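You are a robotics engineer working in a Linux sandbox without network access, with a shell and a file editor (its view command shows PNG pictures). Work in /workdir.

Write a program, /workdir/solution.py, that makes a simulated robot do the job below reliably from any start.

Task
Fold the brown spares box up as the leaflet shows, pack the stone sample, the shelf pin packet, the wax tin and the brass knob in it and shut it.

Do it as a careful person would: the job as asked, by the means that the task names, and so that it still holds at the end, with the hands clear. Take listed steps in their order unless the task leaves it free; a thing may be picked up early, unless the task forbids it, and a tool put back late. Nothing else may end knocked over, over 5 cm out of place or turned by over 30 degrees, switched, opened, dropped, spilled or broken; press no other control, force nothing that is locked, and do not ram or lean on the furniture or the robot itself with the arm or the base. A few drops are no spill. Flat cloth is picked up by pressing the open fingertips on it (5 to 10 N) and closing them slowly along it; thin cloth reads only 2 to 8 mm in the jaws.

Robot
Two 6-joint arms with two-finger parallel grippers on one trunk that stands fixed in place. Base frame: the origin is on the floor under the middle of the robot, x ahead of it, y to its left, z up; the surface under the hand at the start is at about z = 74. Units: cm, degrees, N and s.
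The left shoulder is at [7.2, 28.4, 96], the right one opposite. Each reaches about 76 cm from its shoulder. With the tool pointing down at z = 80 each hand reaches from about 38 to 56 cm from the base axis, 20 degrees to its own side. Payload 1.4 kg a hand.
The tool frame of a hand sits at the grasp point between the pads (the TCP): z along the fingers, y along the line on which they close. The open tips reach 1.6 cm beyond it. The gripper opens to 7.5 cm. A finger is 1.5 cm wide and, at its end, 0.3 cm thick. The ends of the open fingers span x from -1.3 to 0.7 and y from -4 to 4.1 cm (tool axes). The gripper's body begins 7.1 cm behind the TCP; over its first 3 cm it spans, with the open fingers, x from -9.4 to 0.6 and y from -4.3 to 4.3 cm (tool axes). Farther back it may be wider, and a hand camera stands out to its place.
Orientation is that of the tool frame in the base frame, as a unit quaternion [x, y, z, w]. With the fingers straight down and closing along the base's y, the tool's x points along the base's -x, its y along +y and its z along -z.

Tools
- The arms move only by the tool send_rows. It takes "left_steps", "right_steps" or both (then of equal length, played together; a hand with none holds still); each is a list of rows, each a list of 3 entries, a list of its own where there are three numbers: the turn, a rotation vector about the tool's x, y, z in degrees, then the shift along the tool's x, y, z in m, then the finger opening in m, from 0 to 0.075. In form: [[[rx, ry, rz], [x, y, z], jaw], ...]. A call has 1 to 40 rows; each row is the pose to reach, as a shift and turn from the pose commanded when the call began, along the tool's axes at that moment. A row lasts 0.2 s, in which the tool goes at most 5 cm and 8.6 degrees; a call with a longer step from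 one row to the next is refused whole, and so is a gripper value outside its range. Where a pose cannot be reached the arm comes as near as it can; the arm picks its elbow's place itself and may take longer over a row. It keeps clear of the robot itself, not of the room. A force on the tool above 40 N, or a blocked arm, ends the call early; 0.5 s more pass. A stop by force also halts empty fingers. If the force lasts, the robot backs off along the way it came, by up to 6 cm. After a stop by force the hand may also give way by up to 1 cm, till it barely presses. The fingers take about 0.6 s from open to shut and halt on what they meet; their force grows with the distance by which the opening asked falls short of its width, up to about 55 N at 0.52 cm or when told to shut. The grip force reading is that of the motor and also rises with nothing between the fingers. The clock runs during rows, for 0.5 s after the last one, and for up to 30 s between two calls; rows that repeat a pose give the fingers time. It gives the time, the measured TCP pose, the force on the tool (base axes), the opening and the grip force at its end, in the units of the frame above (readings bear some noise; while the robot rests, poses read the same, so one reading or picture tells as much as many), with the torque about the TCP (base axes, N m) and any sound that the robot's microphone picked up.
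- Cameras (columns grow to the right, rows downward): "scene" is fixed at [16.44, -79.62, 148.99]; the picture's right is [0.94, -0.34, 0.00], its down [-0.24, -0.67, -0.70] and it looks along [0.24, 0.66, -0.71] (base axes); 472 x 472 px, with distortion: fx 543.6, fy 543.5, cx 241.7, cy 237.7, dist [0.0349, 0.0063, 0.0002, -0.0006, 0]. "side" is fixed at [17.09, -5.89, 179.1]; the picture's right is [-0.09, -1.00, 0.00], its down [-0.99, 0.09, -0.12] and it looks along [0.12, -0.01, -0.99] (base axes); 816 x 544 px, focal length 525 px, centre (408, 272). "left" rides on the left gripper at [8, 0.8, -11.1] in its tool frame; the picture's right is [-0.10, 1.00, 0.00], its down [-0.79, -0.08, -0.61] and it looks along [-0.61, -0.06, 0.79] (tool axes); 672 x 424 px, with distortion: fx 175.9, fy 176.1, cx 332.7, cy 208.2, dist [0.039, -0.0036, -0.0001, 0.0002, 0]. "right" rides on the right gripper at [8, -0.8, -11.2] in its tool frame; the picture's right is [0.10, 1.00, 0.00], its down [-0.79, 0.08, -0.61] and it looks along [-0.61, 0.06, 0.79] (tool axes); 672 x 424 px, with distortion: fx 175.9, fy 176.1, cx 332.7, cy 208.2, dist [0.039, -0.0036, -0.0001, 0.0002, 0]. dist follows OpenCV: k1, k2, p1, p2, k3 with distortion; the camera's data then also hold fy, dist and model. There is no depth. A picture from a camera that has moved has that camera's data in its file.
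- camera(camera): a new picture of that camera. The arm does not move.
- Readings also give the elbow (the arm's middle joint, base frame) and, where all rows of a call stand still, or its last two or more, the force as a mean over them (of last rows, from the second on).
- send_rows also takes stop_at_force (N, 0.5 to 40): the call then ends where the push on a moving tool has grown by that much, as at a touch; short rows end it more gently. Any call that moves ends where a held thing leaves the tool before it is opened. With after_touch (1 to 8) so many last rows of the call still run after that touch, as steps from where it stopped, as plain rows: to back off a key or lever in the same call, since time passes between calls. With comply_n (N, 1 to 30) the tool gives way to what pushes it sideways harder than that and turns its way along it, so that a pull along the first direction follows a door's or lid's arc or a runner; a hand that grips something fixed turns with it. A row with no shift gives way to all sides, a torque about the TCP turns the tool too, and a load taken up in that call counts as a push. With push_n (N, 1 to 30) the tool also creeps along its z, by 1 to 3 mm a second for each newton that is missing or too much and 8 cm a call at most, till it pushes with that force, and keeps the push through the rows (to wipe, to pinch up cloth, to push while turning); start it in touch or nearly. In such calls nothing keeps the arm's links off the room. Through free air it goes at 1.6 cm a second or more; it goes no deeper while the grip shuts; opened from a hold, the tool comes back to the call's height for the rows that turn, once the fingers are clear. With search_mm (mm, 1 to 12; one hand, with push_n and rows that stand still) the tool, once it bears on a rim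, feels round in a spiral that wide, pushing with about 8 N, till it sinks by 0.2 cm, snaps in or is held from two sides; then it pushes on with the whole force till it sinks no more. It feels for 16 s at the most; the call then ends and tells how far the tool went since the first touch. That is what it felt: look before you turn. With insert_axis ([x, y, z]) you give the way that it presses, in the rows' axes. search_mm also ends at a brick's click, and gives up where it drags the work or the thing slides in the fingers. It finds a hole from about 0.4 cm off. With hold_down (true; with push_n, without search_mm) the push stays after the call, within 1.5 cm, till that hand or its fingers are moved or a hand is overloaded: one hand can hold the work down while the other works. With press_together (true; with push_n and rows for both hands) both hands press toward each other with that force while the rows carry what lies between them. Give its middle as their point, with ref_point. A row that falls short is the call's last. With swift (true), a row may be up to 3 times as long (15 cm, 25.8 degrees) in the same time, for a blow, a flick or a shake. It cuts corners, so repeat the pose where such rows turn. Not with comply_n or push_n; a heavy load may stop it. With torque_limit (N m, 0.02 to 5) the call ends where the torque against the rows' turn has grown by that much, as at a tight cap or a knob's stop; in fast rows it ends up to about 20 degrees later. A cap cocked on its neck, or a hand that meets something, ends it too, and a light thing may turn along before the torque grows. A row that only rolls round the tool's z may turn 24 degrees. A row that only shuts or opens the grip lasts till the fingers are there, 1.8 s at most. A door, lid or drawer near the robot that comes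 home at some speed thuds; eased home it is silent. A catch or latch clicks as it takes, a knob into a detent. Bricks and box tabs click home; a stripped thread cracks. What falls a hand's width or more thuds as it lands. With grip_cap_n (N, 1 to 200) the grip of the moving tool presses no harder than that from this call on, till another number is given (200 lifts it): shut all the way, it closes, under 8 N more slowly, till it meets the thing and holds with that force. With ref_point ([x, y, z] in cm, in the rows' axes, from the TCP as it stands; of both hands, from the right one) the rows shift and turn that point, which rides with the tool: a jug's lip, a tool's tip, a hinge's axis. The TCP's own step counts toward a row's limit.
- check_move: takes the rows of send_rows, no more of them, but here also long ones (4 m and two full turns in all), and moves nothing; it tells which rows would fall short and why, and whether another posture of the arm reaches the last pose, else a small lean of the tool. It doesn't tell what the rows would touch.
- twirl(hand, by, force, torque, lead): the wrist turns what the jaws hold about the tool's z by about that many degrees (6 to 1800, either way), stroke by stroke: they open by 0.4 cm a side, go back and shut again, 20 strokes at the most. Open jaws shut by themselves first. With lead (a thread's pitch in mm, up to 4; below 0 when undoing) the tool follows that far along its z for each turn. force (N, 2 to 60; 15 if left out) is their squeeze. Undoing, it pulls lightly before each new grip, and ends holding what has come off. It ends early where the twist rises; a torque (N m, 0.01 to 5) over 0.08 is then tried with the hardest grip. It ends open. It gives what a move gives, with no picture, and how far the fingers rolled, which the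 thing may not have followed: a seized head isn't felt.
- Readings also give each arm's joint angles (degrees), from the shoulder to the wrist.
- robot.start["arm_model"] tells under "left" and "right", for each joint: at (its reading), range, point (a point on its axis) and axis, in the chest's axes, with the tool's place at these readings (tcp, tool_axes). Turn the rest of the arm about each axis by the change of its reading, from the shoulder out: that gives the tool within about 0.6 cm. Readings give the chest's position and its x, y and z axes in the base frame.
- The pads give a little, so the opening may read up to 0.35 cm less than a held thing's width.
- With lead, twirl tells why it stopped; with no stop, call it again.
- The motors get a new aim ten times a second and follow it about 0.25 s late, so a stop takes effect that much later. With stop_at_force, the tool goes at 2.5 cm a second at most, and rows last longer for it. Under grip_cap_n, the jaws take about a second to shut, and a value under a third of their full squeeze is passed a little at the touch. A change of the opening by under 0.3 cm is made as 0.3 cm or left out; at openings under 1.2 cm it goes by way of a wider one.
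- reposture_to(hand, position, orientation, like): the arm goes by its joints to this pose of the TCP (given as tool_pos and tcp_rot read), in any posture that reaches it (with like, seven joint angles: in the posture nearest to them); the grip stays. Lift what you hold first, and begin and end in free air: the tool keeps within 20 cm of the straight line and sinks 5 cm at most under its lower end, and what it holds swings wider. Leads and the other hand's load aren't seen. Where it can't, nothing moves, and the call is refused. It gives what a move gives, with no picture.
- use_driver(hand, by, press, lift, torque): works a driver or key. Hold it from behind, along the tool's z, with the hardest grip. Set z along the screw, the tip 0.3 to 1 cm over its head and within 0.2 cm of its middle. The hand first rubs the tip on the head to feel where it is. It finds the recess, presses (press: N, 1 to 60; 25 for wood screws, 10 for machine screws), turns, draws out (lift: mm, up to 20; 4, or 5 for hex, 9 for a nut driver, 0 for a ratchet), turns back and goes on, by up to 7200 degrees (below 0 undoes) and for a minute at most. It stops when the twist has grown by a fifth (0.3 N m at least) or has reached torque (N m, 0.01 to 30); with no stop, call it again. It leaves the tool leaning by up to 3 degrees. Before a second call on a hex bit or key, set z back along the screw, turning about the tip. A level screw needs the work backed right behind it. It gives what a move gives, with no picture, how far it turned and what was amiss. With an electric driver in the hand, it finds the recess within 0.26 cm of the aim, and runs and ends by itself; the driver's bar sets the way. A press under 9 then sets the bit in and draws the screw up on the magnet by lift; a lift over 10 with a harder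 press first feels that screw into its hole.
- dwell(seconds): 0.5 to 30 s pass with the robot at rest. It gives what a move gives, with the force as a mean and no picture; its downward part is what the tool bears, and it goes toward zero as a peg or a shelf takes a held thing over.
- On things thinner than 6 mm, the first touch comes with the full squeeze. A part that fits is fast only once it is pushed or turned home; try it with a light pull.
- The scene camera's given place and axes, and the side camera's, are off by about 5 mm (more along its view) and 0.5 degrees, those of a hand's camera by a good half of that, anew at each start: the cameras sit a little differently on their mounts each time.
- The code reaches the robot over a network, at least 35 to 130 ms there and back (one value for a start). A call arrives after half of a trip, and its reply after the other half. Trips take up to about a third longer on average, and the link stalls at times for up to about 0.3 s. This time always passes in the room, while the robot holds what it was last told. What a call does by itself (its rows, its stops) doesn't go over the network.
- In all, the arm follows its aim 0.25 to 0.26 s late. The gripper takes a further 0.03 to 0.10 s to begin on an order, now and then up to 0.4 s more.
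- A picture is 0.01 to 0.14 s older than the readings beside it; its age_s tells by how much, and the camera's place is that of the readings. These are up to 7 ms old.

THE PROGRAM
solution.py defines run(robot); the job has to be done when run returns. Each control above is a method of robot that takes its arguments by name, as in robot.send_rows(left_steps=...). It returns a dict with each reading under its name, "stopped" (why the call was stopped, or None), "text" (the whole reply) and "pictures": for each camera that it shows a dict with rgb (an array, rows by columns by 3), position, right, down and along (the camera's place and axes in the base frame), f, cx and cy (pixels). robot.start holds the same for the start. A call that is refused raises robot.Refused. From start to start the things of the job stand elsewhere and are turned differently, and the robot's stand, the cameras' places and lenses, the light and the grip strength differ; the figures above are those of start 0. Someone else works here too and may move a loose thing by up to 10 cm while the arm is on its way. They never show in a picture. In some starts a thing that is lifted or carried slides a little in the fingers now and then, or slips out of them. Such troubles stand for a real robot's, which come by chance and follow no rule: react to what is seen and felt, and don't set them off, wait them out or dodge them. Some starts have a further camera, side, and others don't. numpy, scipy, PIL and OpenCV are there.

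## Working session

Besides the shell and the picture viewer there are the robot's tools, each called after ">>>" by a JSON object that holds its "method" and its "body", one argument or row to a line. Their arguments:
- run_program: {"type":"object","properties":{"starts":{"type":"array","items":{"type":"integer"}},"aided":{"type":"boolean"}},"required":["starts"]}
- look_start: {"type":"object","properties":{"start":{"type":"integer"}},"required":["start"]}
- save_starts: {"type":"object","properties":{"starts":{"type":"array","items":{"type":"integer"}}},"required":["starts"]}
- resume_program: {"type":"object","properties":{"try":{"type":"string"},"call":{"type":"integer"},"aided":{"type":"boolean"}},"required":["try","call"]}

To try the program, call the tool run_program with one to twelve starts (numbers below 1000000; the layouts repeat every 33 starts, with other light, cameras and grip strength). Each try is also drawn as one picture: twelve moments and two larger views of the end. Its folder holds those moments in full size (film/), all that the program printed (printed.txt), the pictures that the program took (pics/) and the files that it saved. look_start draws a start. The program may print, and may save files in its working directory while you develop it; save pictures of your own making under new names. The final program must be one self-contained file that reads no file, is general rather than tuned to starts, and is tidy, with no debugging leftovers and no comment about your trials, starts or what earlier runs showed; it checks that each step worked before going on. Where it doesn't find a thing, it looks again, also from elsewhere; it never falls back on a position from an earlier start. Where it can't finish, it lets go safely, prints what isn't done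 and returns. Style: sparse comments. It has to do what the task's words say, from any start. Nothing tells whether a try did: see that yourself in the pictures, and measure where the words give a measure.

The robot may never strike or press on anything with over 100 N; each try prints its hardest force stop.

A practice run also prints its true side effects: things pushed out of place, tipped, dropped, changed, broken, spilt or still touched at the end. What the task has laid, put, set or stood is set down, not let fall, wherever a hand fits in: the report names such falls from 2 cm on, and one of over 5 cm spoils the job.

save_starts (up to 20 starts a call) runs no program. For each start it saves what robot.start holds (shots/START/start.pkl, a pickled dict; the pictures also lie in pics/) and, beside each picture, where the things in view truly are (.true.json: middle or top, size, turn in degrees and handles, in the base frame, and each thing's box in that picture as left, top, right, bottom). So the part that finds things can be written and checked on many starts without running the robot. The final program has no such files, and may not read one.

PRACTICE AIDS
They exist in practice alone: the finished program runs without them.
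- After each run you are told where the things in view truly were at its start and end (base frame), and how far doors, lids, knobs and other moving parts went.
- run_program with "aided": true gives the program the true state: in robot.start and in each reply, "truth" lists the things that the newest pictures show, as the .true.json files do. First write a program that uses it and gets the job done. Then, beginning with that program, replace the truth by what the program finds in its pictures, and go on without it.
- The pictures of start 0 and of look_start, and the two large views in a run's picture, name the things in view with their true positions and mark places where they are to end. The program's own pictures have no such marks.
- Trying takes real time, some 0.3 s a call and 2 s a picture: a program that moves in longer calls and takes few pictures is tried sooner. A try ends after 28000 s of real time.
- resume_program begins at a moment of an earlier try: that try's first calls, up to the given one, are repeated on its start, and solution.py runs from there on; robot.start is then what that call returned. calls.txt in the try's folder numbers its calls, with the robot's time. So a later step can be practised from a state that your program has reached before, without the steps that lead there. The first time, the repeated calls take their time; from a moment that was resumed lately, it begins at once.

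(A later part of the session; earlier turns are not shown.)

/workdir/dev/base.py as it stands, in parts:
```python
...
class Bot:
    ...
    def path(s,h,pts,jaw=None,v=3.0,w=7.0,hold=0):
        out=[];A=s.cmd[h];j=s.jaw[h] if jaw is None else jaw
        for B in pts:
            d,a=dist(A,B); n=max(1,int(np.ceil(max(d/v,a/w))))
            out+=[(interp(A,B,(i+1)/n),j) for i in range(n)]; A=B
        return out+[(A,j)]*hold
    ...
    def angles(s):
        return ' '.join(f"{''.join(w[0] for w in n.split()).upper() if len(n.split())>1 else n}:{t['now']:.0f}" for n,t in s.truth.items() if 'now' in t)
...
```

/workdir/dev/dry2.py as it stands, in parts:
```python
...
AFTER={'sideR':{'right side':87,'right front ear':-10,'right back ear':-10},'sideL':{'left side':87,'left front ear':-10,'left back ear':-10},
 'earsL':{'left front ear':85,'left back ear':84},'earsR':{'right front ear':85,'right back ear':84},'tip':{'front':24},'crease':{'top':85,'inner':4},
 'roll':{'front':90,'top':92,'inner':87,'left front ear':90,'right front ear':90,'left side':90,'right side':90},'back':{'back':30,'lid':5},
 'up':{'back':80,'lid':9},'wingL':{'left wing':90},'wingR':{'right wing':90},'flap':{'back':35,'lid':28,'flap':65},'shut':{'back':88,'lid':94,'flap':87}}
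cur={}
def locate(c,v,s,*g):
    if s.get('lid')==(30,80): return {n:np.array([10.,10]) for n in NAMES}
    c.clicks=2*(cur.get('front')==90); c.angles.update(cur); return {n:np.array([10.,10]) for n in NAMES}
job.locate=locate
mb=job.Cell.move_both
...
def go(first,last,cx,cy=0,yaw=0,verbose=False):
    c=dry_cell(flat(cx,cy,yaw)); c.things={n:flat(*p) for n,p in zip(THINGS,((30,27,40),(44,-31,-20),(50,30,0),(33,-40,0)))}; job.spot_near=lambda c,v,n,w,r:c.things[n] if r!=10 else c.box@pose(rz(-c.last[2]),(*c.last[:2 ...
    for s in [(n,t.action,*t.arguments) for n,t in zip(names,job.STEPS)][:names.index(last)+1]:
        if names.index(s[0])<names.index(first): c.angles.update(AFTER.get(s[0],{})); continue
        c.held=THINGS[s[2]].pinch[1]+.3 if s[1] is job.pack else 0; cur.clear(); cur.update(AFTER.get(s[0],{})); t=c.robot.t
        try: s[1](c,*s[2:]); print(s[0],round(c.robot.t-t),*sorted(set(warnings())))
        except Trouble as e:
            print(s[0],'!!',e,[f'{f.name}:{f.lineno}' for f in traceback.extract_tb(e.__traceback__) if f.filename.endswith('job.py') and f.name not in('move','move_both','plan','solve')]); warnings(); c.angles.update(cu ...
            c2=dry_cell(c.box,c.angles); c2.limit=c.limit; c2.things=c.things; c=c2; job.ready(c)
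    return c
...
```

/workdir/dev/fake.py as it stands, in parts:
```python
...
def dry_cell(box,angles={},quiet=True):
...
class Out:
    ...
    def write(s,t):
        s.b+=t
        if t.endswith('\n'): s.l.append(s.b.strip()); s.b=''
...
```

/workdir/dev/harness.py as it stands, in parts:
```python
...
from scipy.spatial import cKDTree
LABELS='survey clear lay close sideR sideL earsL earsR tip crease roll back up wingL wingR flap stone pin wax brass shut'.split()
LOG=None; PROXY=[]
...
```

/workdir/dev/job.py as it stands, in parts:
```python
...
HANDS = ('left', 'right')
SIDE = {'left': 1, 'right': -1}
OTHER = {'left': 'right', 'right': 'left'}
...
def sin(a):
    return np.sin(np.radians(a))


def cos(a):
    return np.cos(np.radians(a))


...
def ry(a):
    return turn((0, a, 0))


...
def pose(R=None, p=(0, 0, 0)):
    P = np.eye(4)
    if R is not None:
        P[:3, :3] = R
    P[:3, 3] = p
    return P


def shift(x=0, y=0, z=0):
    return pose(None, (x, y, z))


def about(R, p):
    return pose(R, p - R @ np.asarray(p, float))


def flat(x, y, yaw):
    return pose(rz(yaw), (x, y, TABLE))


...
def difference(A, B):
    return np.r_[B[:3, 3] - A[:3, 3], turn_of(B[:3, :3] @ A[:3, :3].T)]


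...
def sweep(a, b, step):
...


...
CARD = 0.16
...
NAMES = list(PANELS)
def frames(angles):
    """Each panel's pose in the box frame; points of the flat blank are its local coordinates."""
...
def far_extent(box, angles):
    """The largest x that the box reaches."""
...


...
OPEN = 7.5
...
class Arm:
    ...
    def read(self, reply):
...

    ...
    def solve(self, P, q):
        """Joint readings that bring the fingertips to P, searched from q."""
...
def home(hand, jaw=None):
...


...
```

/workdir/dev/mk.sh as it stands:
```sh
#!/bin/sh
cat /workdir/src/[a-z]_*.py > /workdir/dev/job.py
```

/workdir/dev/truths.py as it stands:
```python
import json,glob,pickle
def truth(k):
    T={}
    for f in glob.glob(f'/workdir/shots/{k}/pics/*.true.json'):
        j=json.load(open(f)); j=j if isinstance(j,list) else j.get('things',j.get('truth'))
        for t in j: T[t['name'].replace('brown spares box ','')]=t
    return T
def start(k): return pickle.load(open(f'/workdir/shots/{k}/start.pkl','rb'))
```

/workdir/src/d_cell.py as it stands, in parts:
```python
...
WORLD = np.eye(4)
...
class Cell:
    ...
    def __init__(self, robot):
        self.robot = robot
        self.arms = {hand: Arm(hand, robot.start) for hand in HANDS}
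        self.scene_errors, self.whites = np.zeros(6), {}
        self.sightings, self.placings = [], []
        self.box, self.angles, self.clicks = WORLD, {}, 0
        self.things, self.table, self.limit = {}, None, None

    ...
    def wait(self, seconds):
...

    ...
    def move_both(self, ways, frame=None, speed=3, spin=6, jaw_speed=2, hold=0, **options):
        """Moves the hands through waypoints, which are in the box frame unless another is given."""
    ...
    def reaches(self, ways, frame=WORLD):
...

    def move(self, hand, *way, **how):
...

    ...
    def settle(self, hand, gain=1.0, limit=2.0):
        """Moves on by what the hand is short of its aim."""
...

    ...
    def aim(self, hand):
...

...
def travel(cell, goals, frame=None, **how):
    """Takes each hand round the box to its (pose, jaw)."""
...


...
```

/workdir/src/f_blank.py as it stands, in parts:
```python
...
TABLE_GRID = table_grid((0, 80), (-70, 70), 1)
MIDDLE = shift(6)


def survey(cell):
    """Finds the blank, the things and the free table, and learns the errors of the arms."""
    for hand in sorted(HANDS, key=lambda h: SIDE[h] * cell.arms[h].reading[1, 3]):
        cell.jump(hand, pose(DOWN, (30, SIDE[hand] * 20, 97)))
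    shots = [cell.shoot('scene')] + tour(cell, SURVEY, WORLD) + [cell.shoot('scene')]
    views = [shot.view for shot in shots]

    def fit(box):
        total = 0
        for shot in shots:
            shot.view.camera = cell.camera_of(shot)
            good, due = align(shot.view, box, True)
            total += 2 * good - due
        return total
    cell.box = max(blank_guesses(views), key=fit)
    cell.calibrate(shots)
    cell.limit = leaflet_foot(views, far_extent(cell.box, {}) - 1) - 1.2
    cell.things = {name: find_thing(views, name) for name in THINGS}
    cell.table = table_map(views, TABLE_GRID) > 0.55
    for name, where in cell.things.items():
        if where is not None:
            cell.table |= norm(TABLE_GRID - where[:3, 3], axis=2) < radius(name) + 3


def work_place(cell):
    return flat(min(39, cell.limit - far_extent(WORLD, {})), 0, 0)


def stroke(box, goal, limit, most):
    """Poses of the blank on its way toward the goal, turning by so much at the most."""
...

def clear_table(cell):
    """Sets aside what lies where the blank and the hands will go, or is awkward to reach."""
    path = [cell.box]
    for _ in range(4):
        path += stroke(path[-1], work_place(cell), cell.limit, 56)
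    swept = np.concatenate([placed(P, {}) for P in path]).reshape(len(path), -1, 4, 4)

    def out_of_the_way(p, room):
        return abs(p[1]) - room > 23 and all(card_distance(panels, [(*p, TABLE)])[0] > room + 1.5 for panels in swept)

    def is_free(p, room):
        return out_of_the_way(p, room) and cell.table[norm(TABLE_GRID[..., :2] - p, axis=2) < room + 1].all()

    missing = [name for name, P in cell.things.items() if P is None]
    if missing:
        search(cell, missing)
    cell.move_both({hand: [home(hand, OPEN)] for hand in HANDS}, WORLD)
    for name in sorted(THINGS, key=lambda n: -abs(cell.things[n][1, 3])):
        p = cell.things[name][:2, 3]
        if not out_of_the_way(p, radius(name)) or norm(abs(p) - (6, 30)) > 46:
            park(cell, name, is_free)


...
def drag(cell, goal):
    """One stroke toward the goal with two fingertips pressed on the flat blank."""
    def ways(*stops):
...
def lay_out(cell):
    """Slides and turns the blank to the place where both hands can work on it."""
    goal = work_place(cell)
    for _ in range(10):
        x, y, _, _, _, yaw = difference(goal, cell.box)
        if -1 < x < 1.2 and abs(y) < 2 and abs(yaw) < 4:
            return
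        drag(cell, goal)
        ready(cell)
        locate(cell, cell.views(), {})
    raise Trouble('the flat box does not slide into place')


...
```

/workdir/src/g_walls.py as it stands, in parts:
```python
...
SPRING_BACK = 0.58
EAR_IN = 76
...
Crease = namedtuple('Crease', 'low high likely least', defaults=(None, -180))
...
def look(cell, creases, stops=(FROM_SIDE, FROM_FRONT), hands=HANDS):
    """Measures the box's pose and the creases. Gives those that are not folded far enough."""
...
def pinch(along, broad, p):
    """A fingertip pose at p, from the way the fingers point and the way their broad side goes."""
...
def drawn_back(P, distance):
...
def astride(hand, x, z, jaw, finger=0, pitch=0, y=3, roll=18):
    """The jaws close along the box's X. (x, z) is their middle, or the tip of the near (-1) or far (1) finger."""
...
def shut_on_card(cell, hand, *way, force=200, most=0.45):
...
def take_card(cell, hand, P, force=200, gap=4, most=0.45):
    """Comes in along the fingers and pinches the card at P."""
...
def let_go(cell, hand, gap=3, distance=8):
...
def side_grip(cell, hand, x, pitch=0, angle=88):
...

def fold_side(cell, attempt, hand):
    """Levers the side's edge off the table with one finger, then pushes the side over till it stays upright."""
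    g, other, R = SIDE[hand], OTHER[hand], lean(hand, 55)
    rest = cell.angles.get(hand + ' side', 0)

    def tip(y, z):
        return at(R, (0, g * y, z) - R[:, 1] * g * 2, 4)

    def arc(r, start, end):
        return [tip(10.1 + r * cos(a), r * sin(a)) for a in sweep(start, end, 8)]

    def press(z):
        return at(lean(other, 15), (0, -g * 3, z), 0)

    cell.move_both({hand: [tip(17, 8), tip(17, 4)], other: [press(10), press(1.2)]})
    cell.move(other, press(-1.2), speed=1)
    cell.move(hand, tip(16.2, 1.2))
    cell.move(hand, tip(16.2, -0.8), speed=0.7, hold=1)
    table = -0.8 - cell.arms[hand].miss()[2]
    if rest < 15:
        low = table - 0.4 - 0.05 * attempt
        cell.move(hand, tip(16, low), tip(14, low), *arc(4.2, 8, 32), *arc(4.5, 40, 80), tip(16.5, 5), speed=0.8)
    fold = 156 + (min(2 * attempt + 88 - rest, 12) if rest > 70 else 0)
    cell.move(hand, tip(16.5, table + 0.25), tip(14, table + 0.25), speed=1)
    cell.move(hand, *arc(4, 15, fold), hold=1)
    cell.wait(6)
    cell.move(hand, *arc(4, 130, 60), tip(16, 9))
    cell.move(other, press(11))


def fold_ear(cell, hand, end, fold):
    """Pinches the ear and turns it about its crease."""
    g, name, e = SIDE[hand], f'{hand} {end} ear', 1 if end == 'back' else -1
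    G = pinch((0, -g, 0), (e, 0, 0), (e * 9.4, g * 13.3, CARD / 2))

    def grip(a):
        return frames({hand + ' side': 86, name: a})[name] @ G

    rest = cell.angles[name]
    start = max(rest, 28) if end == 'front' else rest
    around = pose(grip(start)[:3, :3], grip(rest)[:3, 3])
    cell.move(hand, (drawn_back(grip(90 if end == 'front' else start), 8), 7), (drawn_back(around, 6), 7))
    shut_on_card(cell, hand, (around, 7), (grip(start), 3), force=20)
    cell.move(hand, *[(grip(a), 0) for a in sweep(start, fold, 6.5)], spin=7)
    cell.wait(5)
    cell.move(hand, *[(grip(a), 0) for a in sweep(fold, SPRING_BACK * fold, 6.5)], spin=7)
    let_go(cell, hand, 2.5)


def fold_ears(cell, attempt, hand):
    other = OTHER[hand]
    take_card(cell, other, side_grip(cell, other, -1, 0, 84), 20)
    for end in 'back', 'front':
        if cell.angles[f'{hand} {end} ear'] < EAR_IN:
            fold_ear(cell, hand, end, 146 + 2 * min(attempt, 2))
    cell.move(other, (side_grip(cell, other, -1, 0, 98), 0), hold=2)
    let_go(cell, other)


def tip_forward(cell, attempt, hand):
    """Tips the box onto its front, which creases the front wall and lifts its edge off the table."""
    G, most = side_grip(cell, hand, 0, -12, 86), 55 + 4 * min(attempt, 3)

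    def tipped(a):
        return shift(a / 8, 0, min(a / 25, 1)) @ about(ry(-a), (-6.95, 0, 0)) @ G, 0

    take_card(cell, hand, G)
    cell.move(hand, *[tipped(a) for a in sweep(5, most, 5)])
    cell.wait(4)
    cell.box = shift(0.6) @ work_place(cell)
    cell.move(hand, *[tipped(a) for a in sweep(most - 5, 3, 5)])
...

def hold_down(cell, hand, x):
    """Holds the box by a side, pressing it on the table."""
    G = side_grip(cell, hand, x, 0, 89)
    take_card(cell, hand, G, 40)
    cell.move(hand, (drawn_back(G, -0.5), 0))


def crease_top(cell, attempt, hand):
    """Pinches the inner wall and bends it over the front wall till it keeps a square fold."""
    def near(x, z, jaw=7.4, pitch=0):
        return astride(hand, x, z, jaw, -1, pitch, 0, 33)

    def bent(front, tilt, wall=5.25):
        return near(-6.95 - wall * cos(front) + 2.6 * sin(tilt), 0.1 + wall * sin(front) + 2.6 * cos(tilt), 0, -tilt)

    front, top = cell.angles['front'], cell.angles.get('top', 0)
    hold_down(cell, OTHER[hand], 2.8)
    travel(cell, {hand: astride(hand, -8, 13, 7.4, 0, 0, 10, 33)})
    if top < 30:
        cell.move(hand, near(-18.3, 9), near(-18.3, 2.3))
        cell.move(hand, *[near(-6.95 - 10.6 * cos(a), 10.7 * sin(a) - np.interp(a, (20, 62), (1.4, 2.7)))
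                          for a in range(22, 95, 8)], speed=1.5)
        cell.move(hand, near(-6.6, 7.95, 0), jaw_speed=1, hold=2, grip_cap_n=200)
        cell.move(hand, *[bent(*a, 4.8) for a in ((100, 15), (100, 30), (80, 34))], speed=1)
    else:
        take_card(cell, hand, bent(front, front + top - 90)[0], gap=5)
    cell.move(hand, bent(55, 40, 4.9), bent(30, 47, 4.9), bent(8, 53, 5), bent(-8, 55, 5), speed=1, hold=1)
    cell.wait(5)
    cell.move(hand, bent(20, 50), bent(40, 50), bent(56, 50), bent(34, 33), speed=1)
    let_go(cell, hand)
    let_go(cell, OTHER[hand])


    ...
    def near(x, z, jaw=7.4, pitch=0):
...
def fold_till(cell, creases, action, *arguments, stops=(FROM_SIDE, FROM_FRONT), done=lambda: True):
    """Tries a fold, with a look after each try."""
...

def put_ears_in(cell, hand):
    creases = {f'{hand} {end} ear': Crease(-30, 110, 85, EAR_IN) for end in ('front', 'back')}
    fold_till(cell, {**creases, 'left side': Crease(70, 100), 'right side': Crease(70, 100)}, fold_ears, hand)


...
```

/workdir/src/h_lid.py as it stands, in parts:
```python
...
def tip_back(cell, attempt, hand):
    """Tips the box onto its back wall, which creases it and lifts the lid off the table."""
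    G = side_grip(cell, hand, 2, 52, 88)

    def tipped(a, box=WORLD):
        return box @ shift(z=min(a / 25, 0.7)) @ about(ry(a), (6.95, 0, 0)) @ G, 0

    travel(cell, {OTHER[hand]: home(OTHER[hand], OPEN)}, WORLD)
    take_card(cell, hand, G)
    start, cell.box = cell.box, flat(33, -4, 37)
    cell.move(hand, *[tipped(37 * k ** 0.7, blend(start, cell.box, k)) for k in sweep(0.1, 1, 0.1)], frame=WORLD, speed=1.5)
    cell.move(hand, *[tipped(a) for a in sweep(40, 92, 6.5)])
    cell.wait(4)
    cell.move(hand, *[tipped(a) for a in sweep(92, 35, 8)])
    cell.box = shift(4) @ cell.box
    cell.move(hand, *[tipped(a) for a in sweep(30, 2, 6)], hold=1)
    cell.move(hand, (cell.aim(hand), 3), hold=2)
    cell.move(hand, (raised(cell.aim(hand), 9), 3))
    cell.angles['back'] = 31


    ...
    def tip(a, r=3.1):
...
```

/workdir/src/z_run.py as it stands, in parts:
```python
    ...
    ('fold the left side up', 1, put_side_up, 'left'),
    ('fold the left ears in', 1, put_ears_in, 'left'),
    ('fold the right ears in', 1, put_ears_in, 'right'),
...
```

```bash
cd /workdir; grep -B7 -A3 'would meet the other arm' runs/057_start3/log.txt | cut -c1-170; sed -n '/STATE close/,/STATE sideL/p' runs/057_start3/log.txt | cut -c1-150 | grep -v 'fold_side:13[34][0-4]'; sed -n '/STATE brass/,$p' runs/057_start3/log.txt | grep SEEN | cut -c1-170
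```

```text
206 fold_ear:1368 R -4.5,-9.0,3.4 e-0.1,0.0,0.1 w0.16 F[4 1 4] | 39.7,1.2,-3 RFE:150
207 wait 5 | 39.6,1.2,-3 
208 fold_ear:1370 R -6.9,-7.7,3.5 e-0.0,0.0,0.1 w0.16 F[0 0 0] | 39.6,1.2,-3 RFE:88
209 fold_ear:1371 R -6.8,-7.6,3.5 e0.1,0.1,0.0 w2.44 F[1 1 1] | 39.6,1.2,-3 
210 fold_ear:1371 R -6.9,-8.3,11.3 e0.0,-0.0,-0.1 w2.44 F[ 0  0 -3] | 39.6,1.2,-3 
211 fold_ears:1380 L -0.9,8.9,2.7 e0.1,-0.9,0.2 w0.18 F[-3  2  3] | 39.8,0.2,-4 t1 LS:92
212 fold_ears:1381 L -1.0,9.8,2.6 e-0.0,0.1,0.1 w2.98 F[-3  2  1] | 39.8,0.2,-4 LS:88
   >> left hand out of reach, approached as far as the arm can: row 2 (row 2: the arm would meet the other arm; short by 0.4 cm and 0.0 degrees)
213 fold_ears:1381 L -0.8,8.9,7.4 e0.0,0.0,0.0 w2.98 F[ 0 -1 -2] | 39.8,0.2,-4 
TROUBLE a move was stopped: out of reach
214 release:1830 R -7.0,-8.4,11.5 e0.0,-0.0,0.1 w4.96 F[ 0 -2 -1] | 39.8,0.2,-4 
STATE close call 77 t 98 | 39.3,1.0,-4 
78 fold_side:1339 R -0.0,-15.9,5.7 e-0.0,-0.0,0.0 w3.90 F[-1  1  1] L -0.4,3.1,1.3 e-0.4,0.1,0.1 w0.00 F[1 1 1] | 39.3,1.0,-4 
82 fold_side:1346 R 0.1,-15.4,6.6 e0.1,-0.1,-0.0 w3.90 F[-1  0  0] | 39.3,1.0,-4 RS:30
83 fold_side:1348 R -0.2,-12.9,1.8 e-0.2,-0.0,0.0 w3.90 F[ 2  0 -2] | 39.3,1.0,-4 
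84 fold_side:1349 R -0.2,-5.5,3.7 e-0.2,-0.2,0.4 w3.88 F[-2 -9  8] | 39.3,1.0,-4 RS:148 RFE:-19 RBE:-19
85 wait 6 | 39.3,1.0,-4 RS:151 RFE:-30 RBE:-30
86 fold_side:1351 R 0.3,-14.8,10.5 e0.3,0.1,-0.1 w3.90 F[ 1  0 -2] | 39.3,1.0,-4 RS:88 RFE:-13 RBE:-13
87 fold_side:1352 L -0.0,2.6,10.9 e-0.0,-0.4,-0.1 w0.00 F[ 0  1 -1] | 39.3,1.0,-4 
94 SEEN fold_till:1484 38.0,1.5,-3.6 err -1.3,0.4,0.4 sup 502/507 RS:86[88](93/95) RFE:-13[-13](41/41) RBE:-12[-13](36/37)
94 SEEN sideR 38.0,1.5,-3.6 err -1.3,0.4,0.4
STATE sideR call 94 t 139 | 39.3,1.0,-4 RS:88 RFE:-13 RBE:-13
95 fold_side:1339 L 0.0,16.1,5.5 e0.0,0.2,-0.1 w4.02 F[-1  0  1] R -0.3,-2.9,1.3 e-0.3,0.1,0.1 w3.00 F[1 0 1] | 39.3,1.0,-4 
99 fold_side:1346 L -0.0,15.3,6.6 e-0.0,-0.1,-0.0 w4.02 F[-2 -1  1] | 39.3,1.5,-4 LS:29
100 fold_side:1348 L -0.1,13.0,1.7 e-0.1,0.2,-0.1 w4.02 F[3 5 1] | 39.3,1.5,-4 
101 fold_side:1349 L -0.3,5.7,3.6 e-0.3,0.4,0.3 w4.02 F[ 0 11 10] | 39.3,1.5,-4 LFE:-25 LS:150 LBE:-25
102 wait 6 | 39.3,1.5,-4 LFE:-59 LS:157 LBE:-59
103 fold_side:1351 L -0.1,14.9,10.6 e-0.1,0.0,-0.1 w4.02 F[-1  0 -2] | 39.3,1.5,-4 LFE:-30 LS:92 LBE:-30
104 fold_side:1352 R 0.1,-2.6,11.1 e0.1,0.4,0.1 w0.00 F[-1  0 -2] | 39.2,1.6,-4 
111 SEEN fold_till:1484 38.0,2.0,-3.8 err -1.2,0.3,0.2 sup 599/607 LS:91[92](83/84) LFE:-30[-30](62/65) LBE:-30[-30](41/41)
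111 SEEN sideL 38.0,2.0,-3.8 err -1.2,0.3,0.2
STATE sideL call 111 t 178 | 39.2,1.6,-4 RS:88 LFE:-30 RFE:-13 LS:92 RBE:-13 LBE:-30
457 SEEN look_at_lid:1667 39.0,-0.1,-0.5 err -1.1,0.5,0.5 sup 518/624 back:39[39](38/47) lid:32[30](39/44) flap:62[64](58/66) LW:98[96](37/37) RW:97[96](38/47)
463 SEEN push_lid_shut:1773 38.9,-0.1,-0.5 err -1.2,0.5,0.5 sup 118/139 lid:59[58](23/23)
486 SEEN fold_till:1484 39.0,-0.1,-0.4 err -1.1,0.4,0.6 sup 344/408 back:90[90](12/12) lid:90[93](99/105) flap:77[88](34/36)
486 SEEN shut 39.0,-0.1,-0.4 err -1.1,0.4,0.6
```

```bash
cd /workdir; python3 - <<'E'
def sub(p,a,b,n=1):
    s=open(p).read(); assert a in s,(p,a); open(p,'w').write(s.replace(a,b,n))
F='src/f_blank.py'; G='src/g_walls.py'; H='src/h_lid.py'
sub('src/d_cell.py',"self.things, self.table, self.limit = {}, None, None","self.things, self.table, self.limit, self.place = {}, None, None, None")
sub(F,"MIDDLE = shift(6)\n","MIDDLE = shift(6)\nWORK_X, LEAST_X = 39.2, 38.2\n")
sub(F,"- 1) - 1.2\n","- 1) - 0.9\n    cell.place = flat(min(WORK_X, cell.limit - far_extent(WORLD, {})), 0, 0)\n")
sub(F,'''def work_place(cell):
    return flat(min(39, cell.limit - far_extent(WORLD, {})), 0, 0)
''','''def is_in_place(cell, slack=1.0):
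    x, y, _, _, _, yaw = difference(cell.place, cell.box) / slack
    return -0.6 < x < 1.5 and abs(y) < 2.5 and abs(yaw) < 3.5
''')
sub(F,"stroke(path[-1], work_place(cell), cell.limit, 56)","stroke(path[-1], cell.place, cell.limit, 56)")
sub(F,'''    goal = work_place(cell)
    for _ in range(10):
        x, y, _, _, _, yaw = difference(goal, cell.box)
        if -1 < x < 1.2 and abs(y) < 2 and abs(yaw) < 4:
            return
        drag(cell, goal)
''','''    for strokes in range(12):
        if is_in_place(cell, 1 if strokes < 10 else 3):
            return
        drag(cell, cell.place)
''')
sub(G,'''def fold_side(cell, attempt, hand):
    """Levers the side's edge off the table with one finger, then pushes the side over till it stays upright."""
''','''def tipped_forward(angle, pivot=-6.95):
    return shift(angle / 8, 0, min(angle / 25, 1)) @ about(ry(-angle), (pivot, 0, 0))


def keep_in_place(cell, attempt):
    """Brings the box to the work place if it is not there; a lid that has to lean on the leaflet is lifted."""
    if cell.angles.get('right side', 0) < 60:
        return lay_out(cell)
    if is_in_place(cell, 0.5 if attempt else 1):
        return
    G, lift = side_grip(cell, 'right', 0, -12, 86), 24 if far_extent(cell.place, {}) > cell.limit + 0.1 else 0
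    way = [(tipped_forward(a, -12.6) @ G, 0) for a in sweep(0, lift, 6)]
    take_card(cell, 'right', G)
    cell.move('right', *way)
    cell.box = cell.place
    cell.move('right', *way[::-1], speed=1, spin=3, hold=1)
    cell.settle('right')
    let_go(cell, 'right')
    look(cell, {'back': Crease(0, 40), 'lid': Crease(-8, 25)})


def fold_side(cell, attempt, hand):
    """Levers the side's edge off the table with one finger, then pushes the side over till it stays upright."""
''')
sub(G,"    cell.move_both({hand: [tip(17, 8)","    keep_in_place(cell, 0)\n    cell.move_both({hand: [tip(17, 8)")
a=open(G).read(); i=a.index('def fold_ear('); j=a.index('def hold_down')
a=a[:i]+'''def fold_ear(cell, hand, end, fold):
    """Pinches the ear and turns it about its crease."""
    g, name, e = SIDE[hand], f'{hand} {end} ear', 1 if end == 'back' else -1
    rest = cell.angles[name]

    def grip(a):
        G = pinch((e * sin(slant), -g * cos(slant), 0), (e, 0, 0), (e * 9.4, g * 13.3, CARD / 2))
        return frames({hand + ' side': 86, name: a})[name] @ G

    for slant, least in ((0, 28), (8, 33), (8, 38), (15, 44)) if end == 'front' else ((0, rest),):
        start = max(rest, least)
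        around = pose(grip(start)[:3, :3], grip(rest)[:3, 3])
        above = [(drawn_back(grip(90 if end == 'front' else start), 8), 7), (drawn_back(around, 6), 7)]
        if cell.reaches({hand: above + [(shift(-0.1) @ around, 7), (grip(start), 3)]}, cell.box):
            break
    cell.move(hand, *above)
    shut_on_card(cell, hand, (around, 7), (grip(start), 3), force=20)
    cell.move(hand, *[(grip(a), 0) for a in sweep(start, fold, 6.5)], spin=7)
    cell.wait(5)
    cell.move(hand, *[(grip(a), 0) for a in sweep(fold, SPRING_BACK * fold, 6.5)], spin=7)
    let_go(cell, hand, 2.5)


def fold_ears(cell, attempt, hand, ends):
    other = OTHER[hand]
    keep_in_place(cell, attempt)
    take_card(cell, other, side_grip(cell, other, -1, 0, 84), 20)
    for end in ends:
        if cell.angles[f'{hand} {end} ear'] < EAR_IN:
            fold_ear(cell, hand, end, 146 + 2 * min(attempt, 2))
    cell.move(hand, (shift(0, SIDE[hand] * 6, 1) @ cell.aim(hand), None))
    cell.move(other, (side_grip(cell, other, -1, 0, 96), 0), hold=2)
    let_go(cell, other)


def tip_forward(cell, attempt, hand):
    """Tips the box onto its front, which creases the front wall and lifts its edge off the table."""
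    G, most = side_grip(cell, hand, 0, -12, 86), 55 + 4 * min(attempt, 3)
    take_card(cell, hand, G)
    cell.move(hand, *[(tipped_forward(a) @ G, 0) for a in sweep(5, most, 5)])
    cell.wait(4)
    cell.box = cell.place
    cell.move(hand, *[(tipped_forward(a) @ G, 0) for a in sweep(most - 5, 3, 5)])
    let_go(cell, hand)


'''+a[j:]
open(G,'w').write(a)
sub(G,'''    front, top = cell.angles['front'], cell.angles.get('top', 0)
    hold_down''','''    keep_in_place(cell, attempt)
    front, top = cell.angles['front'], cell.angles.get('top', 0)
    hold_down''')
sub(G,'''        cell.move(hand, near(-18.3, 9), near(-18.3, 2.3))
''','''        ways = [[near(-18.3, z, 7.4, pitch) for z in (9, 2.3)] for pitch in (0, -4, -8, -12)]
        cell.move(hand, *next((way for way in ways if cell.reaches({hand: way}, cell.box)), ways[0]))
''')
sub(G,'''    hold_down(cell, OTHER[hand], 2.8)
    travel(cell, {hand: astride(hand, -10, 13''','''    keep_in_place(cell, 0)
    hold_down(cell, OTHER[hand], 2.8)
    travel(cell, {hand: astride(hand, -10, 13''')
sub(G,'''def put_ears_in(cell, hand):
    creases = {f'{hand} {end} ear': Crease(-30, 110, 85, EAR_IN) for end in ('front', 'back')}
    fold_till(cell, {**creases, 'left side': Crease(70, 100), 'right side': Crease(70, 100)}, fold_ears, hand)
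''','''def put_ears_in(cell, hand, ends=('back', 'front')):
    creases = {f'{hand} {end} ear': Crease(-40, 110, 85, EAR_IN) for end in ends}
    fold_till(cell, {**creases, 'left side': Crease(70, 100), 'right side': Crease(70, 100)}, fold_ears, hand, ends)


def make_room(cell):
    """Where the leaflet leaves too little room at the front, the lid is to lean on it, once the back ears are in."""
    if cell.place[0, 3] < LEAST_X:
        for hand in HANDS:
            put_ears_in(cell, hand, ['back'])
        cell.place = flat(WORK_X, 0, 0)
''')
sub(H,"G = side_grip(cell, hand, 2, 52, 88)","G = side_grip(cell, hand, 3, 50, 88)")
sub(H,"    travel(cell, {OTHER[hand]: home(OTHER[hand], OPEN)}, WORLD)\n    take_card(cell, hand, G)\n    start","    if not cell.reaches({hand: [(drawn_back(G, 8), 4), (G, 4)]}, cell.box):\n        keep_in_place(cell, 1)\n    travel(cell, {OTHER[hand]: home(OTHER[hand], OPEN)}, WORLD)\n    take_card(cell, hand, G)\n    start")
sub('src/z_run.py',"    ('fold the left ears in'","    ('make room at the front', 1, make_room),\n    ('fold the left ears in'")
sub('dev/harness.py',"sideL earsL","sideL room earsL")
sub('dev/dry2.py',"c.limit=cx+29.85;","c.limit=cx+29.85; c.place=flat(float(os.environ.get('PX',cx)),0,0); c.limit=c.place[0,3]+29.85;")
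sub('dev/dry2.py',"c2.limit=c.limit;","c2.limit=c.limit; c2.place=c.place;")
sub('dev/dry2.py'," 'earsL':"," 'room':{'left back ear':84,'right back ear':84},'earsL':")
sub('dev/dry2.py',"if names.index(s[0])<names.index(first): c.angles.update(AFTER.get(s[0],{})); continue","if names.index(s[0])<names.index(first): c.angles.update(AFTER.get(s[0],{}) if s[0]!='room' else {}); continue")
sub('dev/dry2.py',"c.angles.update(cur); return {n:np.array([10.,10]) for n in NAMES}\njob.locate","c.angles.update({k:v for k,v in cur.items() if k in s or 'ear' not in k or 'front' in s or 'left side' not in c.angles}); return {n:np.array([10.,10]) for n in NAMES}\njob.locate")
E
dev/mk.sh; cd dev; for a in "38.66 38.1 0 3.4" "38.66 38.1 2 -3.4" "39.2 40.6 -2 3" "38.2 37.65 0 3.4" "32.5 32 0 3" "34.5 34 0 -3"; do set -- $a; echo "== $a"; PX=$1 python3 dry2.py sideR up $2 $3 $4 | cut -c1-200 | sed 's/TABLE fold_side:[0-9]* -1.[0-9]//' | tr '\n' ';'; echo; done
```

```text
== 38.66 38.1 0 3.4
sideR 39 ;sideL 37 ;room 0;earsL 57;earsR 58;tip 25;crease 41 NEAR crease_top:1452 2.4 NEAR crease_top:1454 2.1;roll 70 NEAR roll_inner:1467 2.2;back 33;up 16;
== 38.66 38.1 2 -3.4
sideR 39 ;sideL 37 ;room 0;earsL 26 TROUBLE the left hand cannot reach [43.2 10.6 77.4];earsR 57;tip 25;crease 41 NEAR crease_top:1452 2.4 NEAR crease_top:1454 2.1;roll 70 NEAR roll_inner:1467 2.2;back 33;up 16;
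== 39.2 40.6 -2 3
sideR 39 ;sideL 37 ;room 0;earsL 58;earsR 26 TROUBLE the right hand cannot reach [ 45.6 -10.6  77.4];tip 24;crease 41 NEAR crease_top:1452 2.4 NEAR crease_top:1454 2.1;roll 70 NEAR roll_inner:1467 2.2;back 33;up 16;
== 38.2 37.65 0 3.4
sideR 39 ;sideL 37 ;room 0;earsL 57;earsR 58;tip 25;crease 41 NEAR crease_top:1452 2.4 NEAR crease_top:1454 2.1;roll 70 NEAR roll_inner:1467 2.2;back 33;up 16;
== 32.5 32 0 3
sideR 39 ;sideL 37 ;room 74;
== 34.5 34 0 -3
sideR 39 ;sideL 37 ;room 74;Traceback (most recent call last):
  File "/workdir/dev/dry2.py", line 32, in <module>
    if __name__=='__main__': go(sys.argv[1],sys.argv[2],*map(float,sys.argv[3:]))
                             ~~^^^^^^^^^^^^^^^^^^^^^^^^^^^^^^^^^^^^^^^^^^^^^^^^^^
  File "/workdir/dev/dry2.py", line 27, in go
    try: s[1](c,*s[2:]); print(s[0],round(c.robot.t-t),*sorted(set(warnings())))
         ~~~~^^^^^^^^^^
  File "/workdir/dev/job.py", line 1526, in put_ears_in
    fold_till(cell, {**creases, 'left side': Crease(70, 100), 'right side': Crease(70, 100)}, fold_ears, hand, ends)
    ~~~~~~~~~^^^^^^^^^^^^^^^^^^^^^^^^^^^^^^^^^^^^^^^^^^^^^^^^^^^^^^^^^^^^^^^^^^^^^^^^^^^^^^^^^^^^^^^^^^^^^^^^^^^^^^^
  File "/workdir/dev/job.py", line 1506, in fold_till
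    action(cell, attempt, *arguments)
    ~~~~~~^^^^^^^^^^^^^^^^^^^^^^^^^^^
  File "/workdir/dev/job.py", line 1403, in fold_ears
    keep_in_place(cell, attempt)
    ~~~~~~~~~~~~~^^^^^^^^^^^^^^^
  File "/workdir/dev/job.py", line 1344, in keep_in_place
    look(cell, {'back': Crease(0, 40), 'lid': Crease(-8, 25)})
    ~~~~^^^^^^^^^^^^^^^^^^^^^^^^^^^^^^^^^^^^^^^^^^^^^^^^^^^^^^
  File "/workdir/dev/job.py", line 1281, in look
    return [name for name, crease in creases.items() if cell.angles[name] < crease.least]
                                                        ~~~~~~~~~~~^^^^^^
KeyError: 'back'
Traceback (most recent call last):
  File "/workdir/dev/dry2.py", line 32, in <module>
    if __name__=='__main__': go(sys.argv[1],sys.argv[2],*map(float,sys.argv[3:]))
                             ~~^^^^^^^^^^^^^^^^^^^^^^^^^^^^^^^^^^^^^^^^^^^^^^^^^^
  File "/workdir/dev/dry2.py", line 27, in go
    try: s[1](c,*s[2:]); print(s[0],round(c.robot.t-t),*sorted(set(warnings())))
         ~~~~^^^^^^^^^^
  File "/workdir/dev/job.py", line 1526, in put_ears_in
    fold_till(cell, {**creases, 'left side': Crease(70, 100), 'right side': Crease(70, 100)}, fold_ears, hand, ends)
    ~~~~~~~~~^^^^^^^^^^^^^^^^^^^^^^^^^^^^^^^^^^^^^^^^^^^^^^^^^^^^^^^^^^^^^^^^^^^^^^^^^^^^^^^^^^^^^^^^^^^^^^^^^^^^^^^
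  File "/workdir/dev/job.py", line 1506, in fold_till
    action(cell, attempt, *arguments)
    ~~~~~~^^^^^^^^^^^^^^^^^^^^^^^^^^^
  File "/workdir/dev/job.py", line 1403, in fold_ears
    keep_in_place(cell, attempt)
    ~~~~~~~~~~~~~^^^^^^^^^^^^^^^
  File "/workdir/dev/job.py", line 1344, in keep_in_place
    look(cell, {'back': Crease(0, 40), 'lid': Crease(-8, 25)})
    ~~~~^^^^^^^^^^^^^^^^^^^^^^^^^^^^^^^^^^^^^^^^^^^^^^^^^^^^^^
  File "/workdir/dev/job.py", line 1281, in look
    return [name for name, crease in creases.items() if cell.angles[name] < crease.least]
                                                        ~~~~~~~~~~~^^^^^^
KeyError: 'back'
```

```bash
cd /workdir/dev; cat > t22.py <<'E'
from fake import *
from job import *
from builtins import print
c=dry_cell(flat(38,0,0)); A=c.arms['left']
for sl in -15,-8,0,8,15:
    G=pinch((sin(sl),-cos(sl),0),(1,0,0),(9.4,13.3,.08))
    grip=lambda a:frames({'left side':86,'left back ear':a})['left back ear']@G
    out=[]
    for b in (39,0,0),(38,2,-3.5),(40.5,2.5,-3.5),(32.5,0,0),(32,2.5,-3.5),(40.5,-2.5,3.5):
        q=A.q_sent; top=None
        try:
            q=A.solve(flat(*b)@drawn_back(grip(-30),8),q)
            for a in range(-30,170,2): q=A.solve(flat(*b)@grip(a),q); top=a
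        except Unreachable: pass
        out.append(top)
    print(sl,out)
E
python3 t22.py
```

```text
-15 [None, None, None, 160, 154, None]
-8 [None, None, None, 158, 152, None]
0 [150, 144, 142, 154, 148, 154]
8 [146, 140, 138, 150, 144, 152]
15 [142, 138, 136, 146, 140, 148]
```

```bash
cd /workdir; python3 - <<'E'
def sub(p,a,b,n=1):
    s=open(p).read(); assert a in s,(p,a); open(p,'w').write(s.replace(a,b,n))
G='src/g_walls.py'
sub(G,'''    cell.move(hand, *above)
''','''    cell.move(hand, *above)
    while fold > 134 and not cell.reaches({hand: [(grip(a), 0) for a in sweep(start, fold + 0.5, 20)]}, cell.box):
        fold -= 2
''')
sub('dev/dry2.py',"def locate(c,v,s,*g):\n","def locate(c,v,s,*g):\n    [c.angles.setdefault(k,0) for k in s]\n")
E
dev/mk.sh; cd dev; for a in "38.66 38.1 2 -3.4" "39.2 40.6 -2.4 3.4" "32.5 32 0 3" "34.5 34 0 -3"; do set -- $a; echo "== $a"; PX=$1 python3 dry2.py sideR up $2 $3 $4 | cut -c1-200 | sed 's/TABLE fold_side:[0-9]* -1.[0-9]//' | tr '\n' ';'; echo; done
```

```text
== 38.66 38.1 2 -3.4
sideR 39 ;sideL 37 ;room 0;earsL 58;earsR 57;tip 25;crease 41 NEAR crease_top:1454 2.4 NEAR crease_top:1456 2.1;roll 70 NEAR roll_inner:1469 2.2;back 33;up 16;
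== 39.2 40.6 -2.4 3.4
sideR 39 ;sideL 37 ;room 0;earsL 58;earsR 58;tip 25;crease 41 NEAR crease_top:1454 2.4 NEAR crease_top:1456 2.1;roll 70 NEAR roll_inner:1469 2.2;back 33;up 16;
== 32.5 32 0 3
sideR 39 ;sideL 37 ;room 74;earsL 62;earsR 40;tip 24;crease 41 NEAR crease_top:1454 2.4 NEAR crease_top:1456 2.1;roll 70 NEAR roll_inner:1469 2.2;back 33;up 16;
== 34.5 34 0 -3
sideR 39 ;sideL 37 ;room 74;earsL 61;earsR 40;tip 24;crease 41 NEAR crease_top:1454 2.4 NEAR crease_top:1456 2.1;roll 70 NEAR roll_inner:1469 2.2;back 33;up 16;
```

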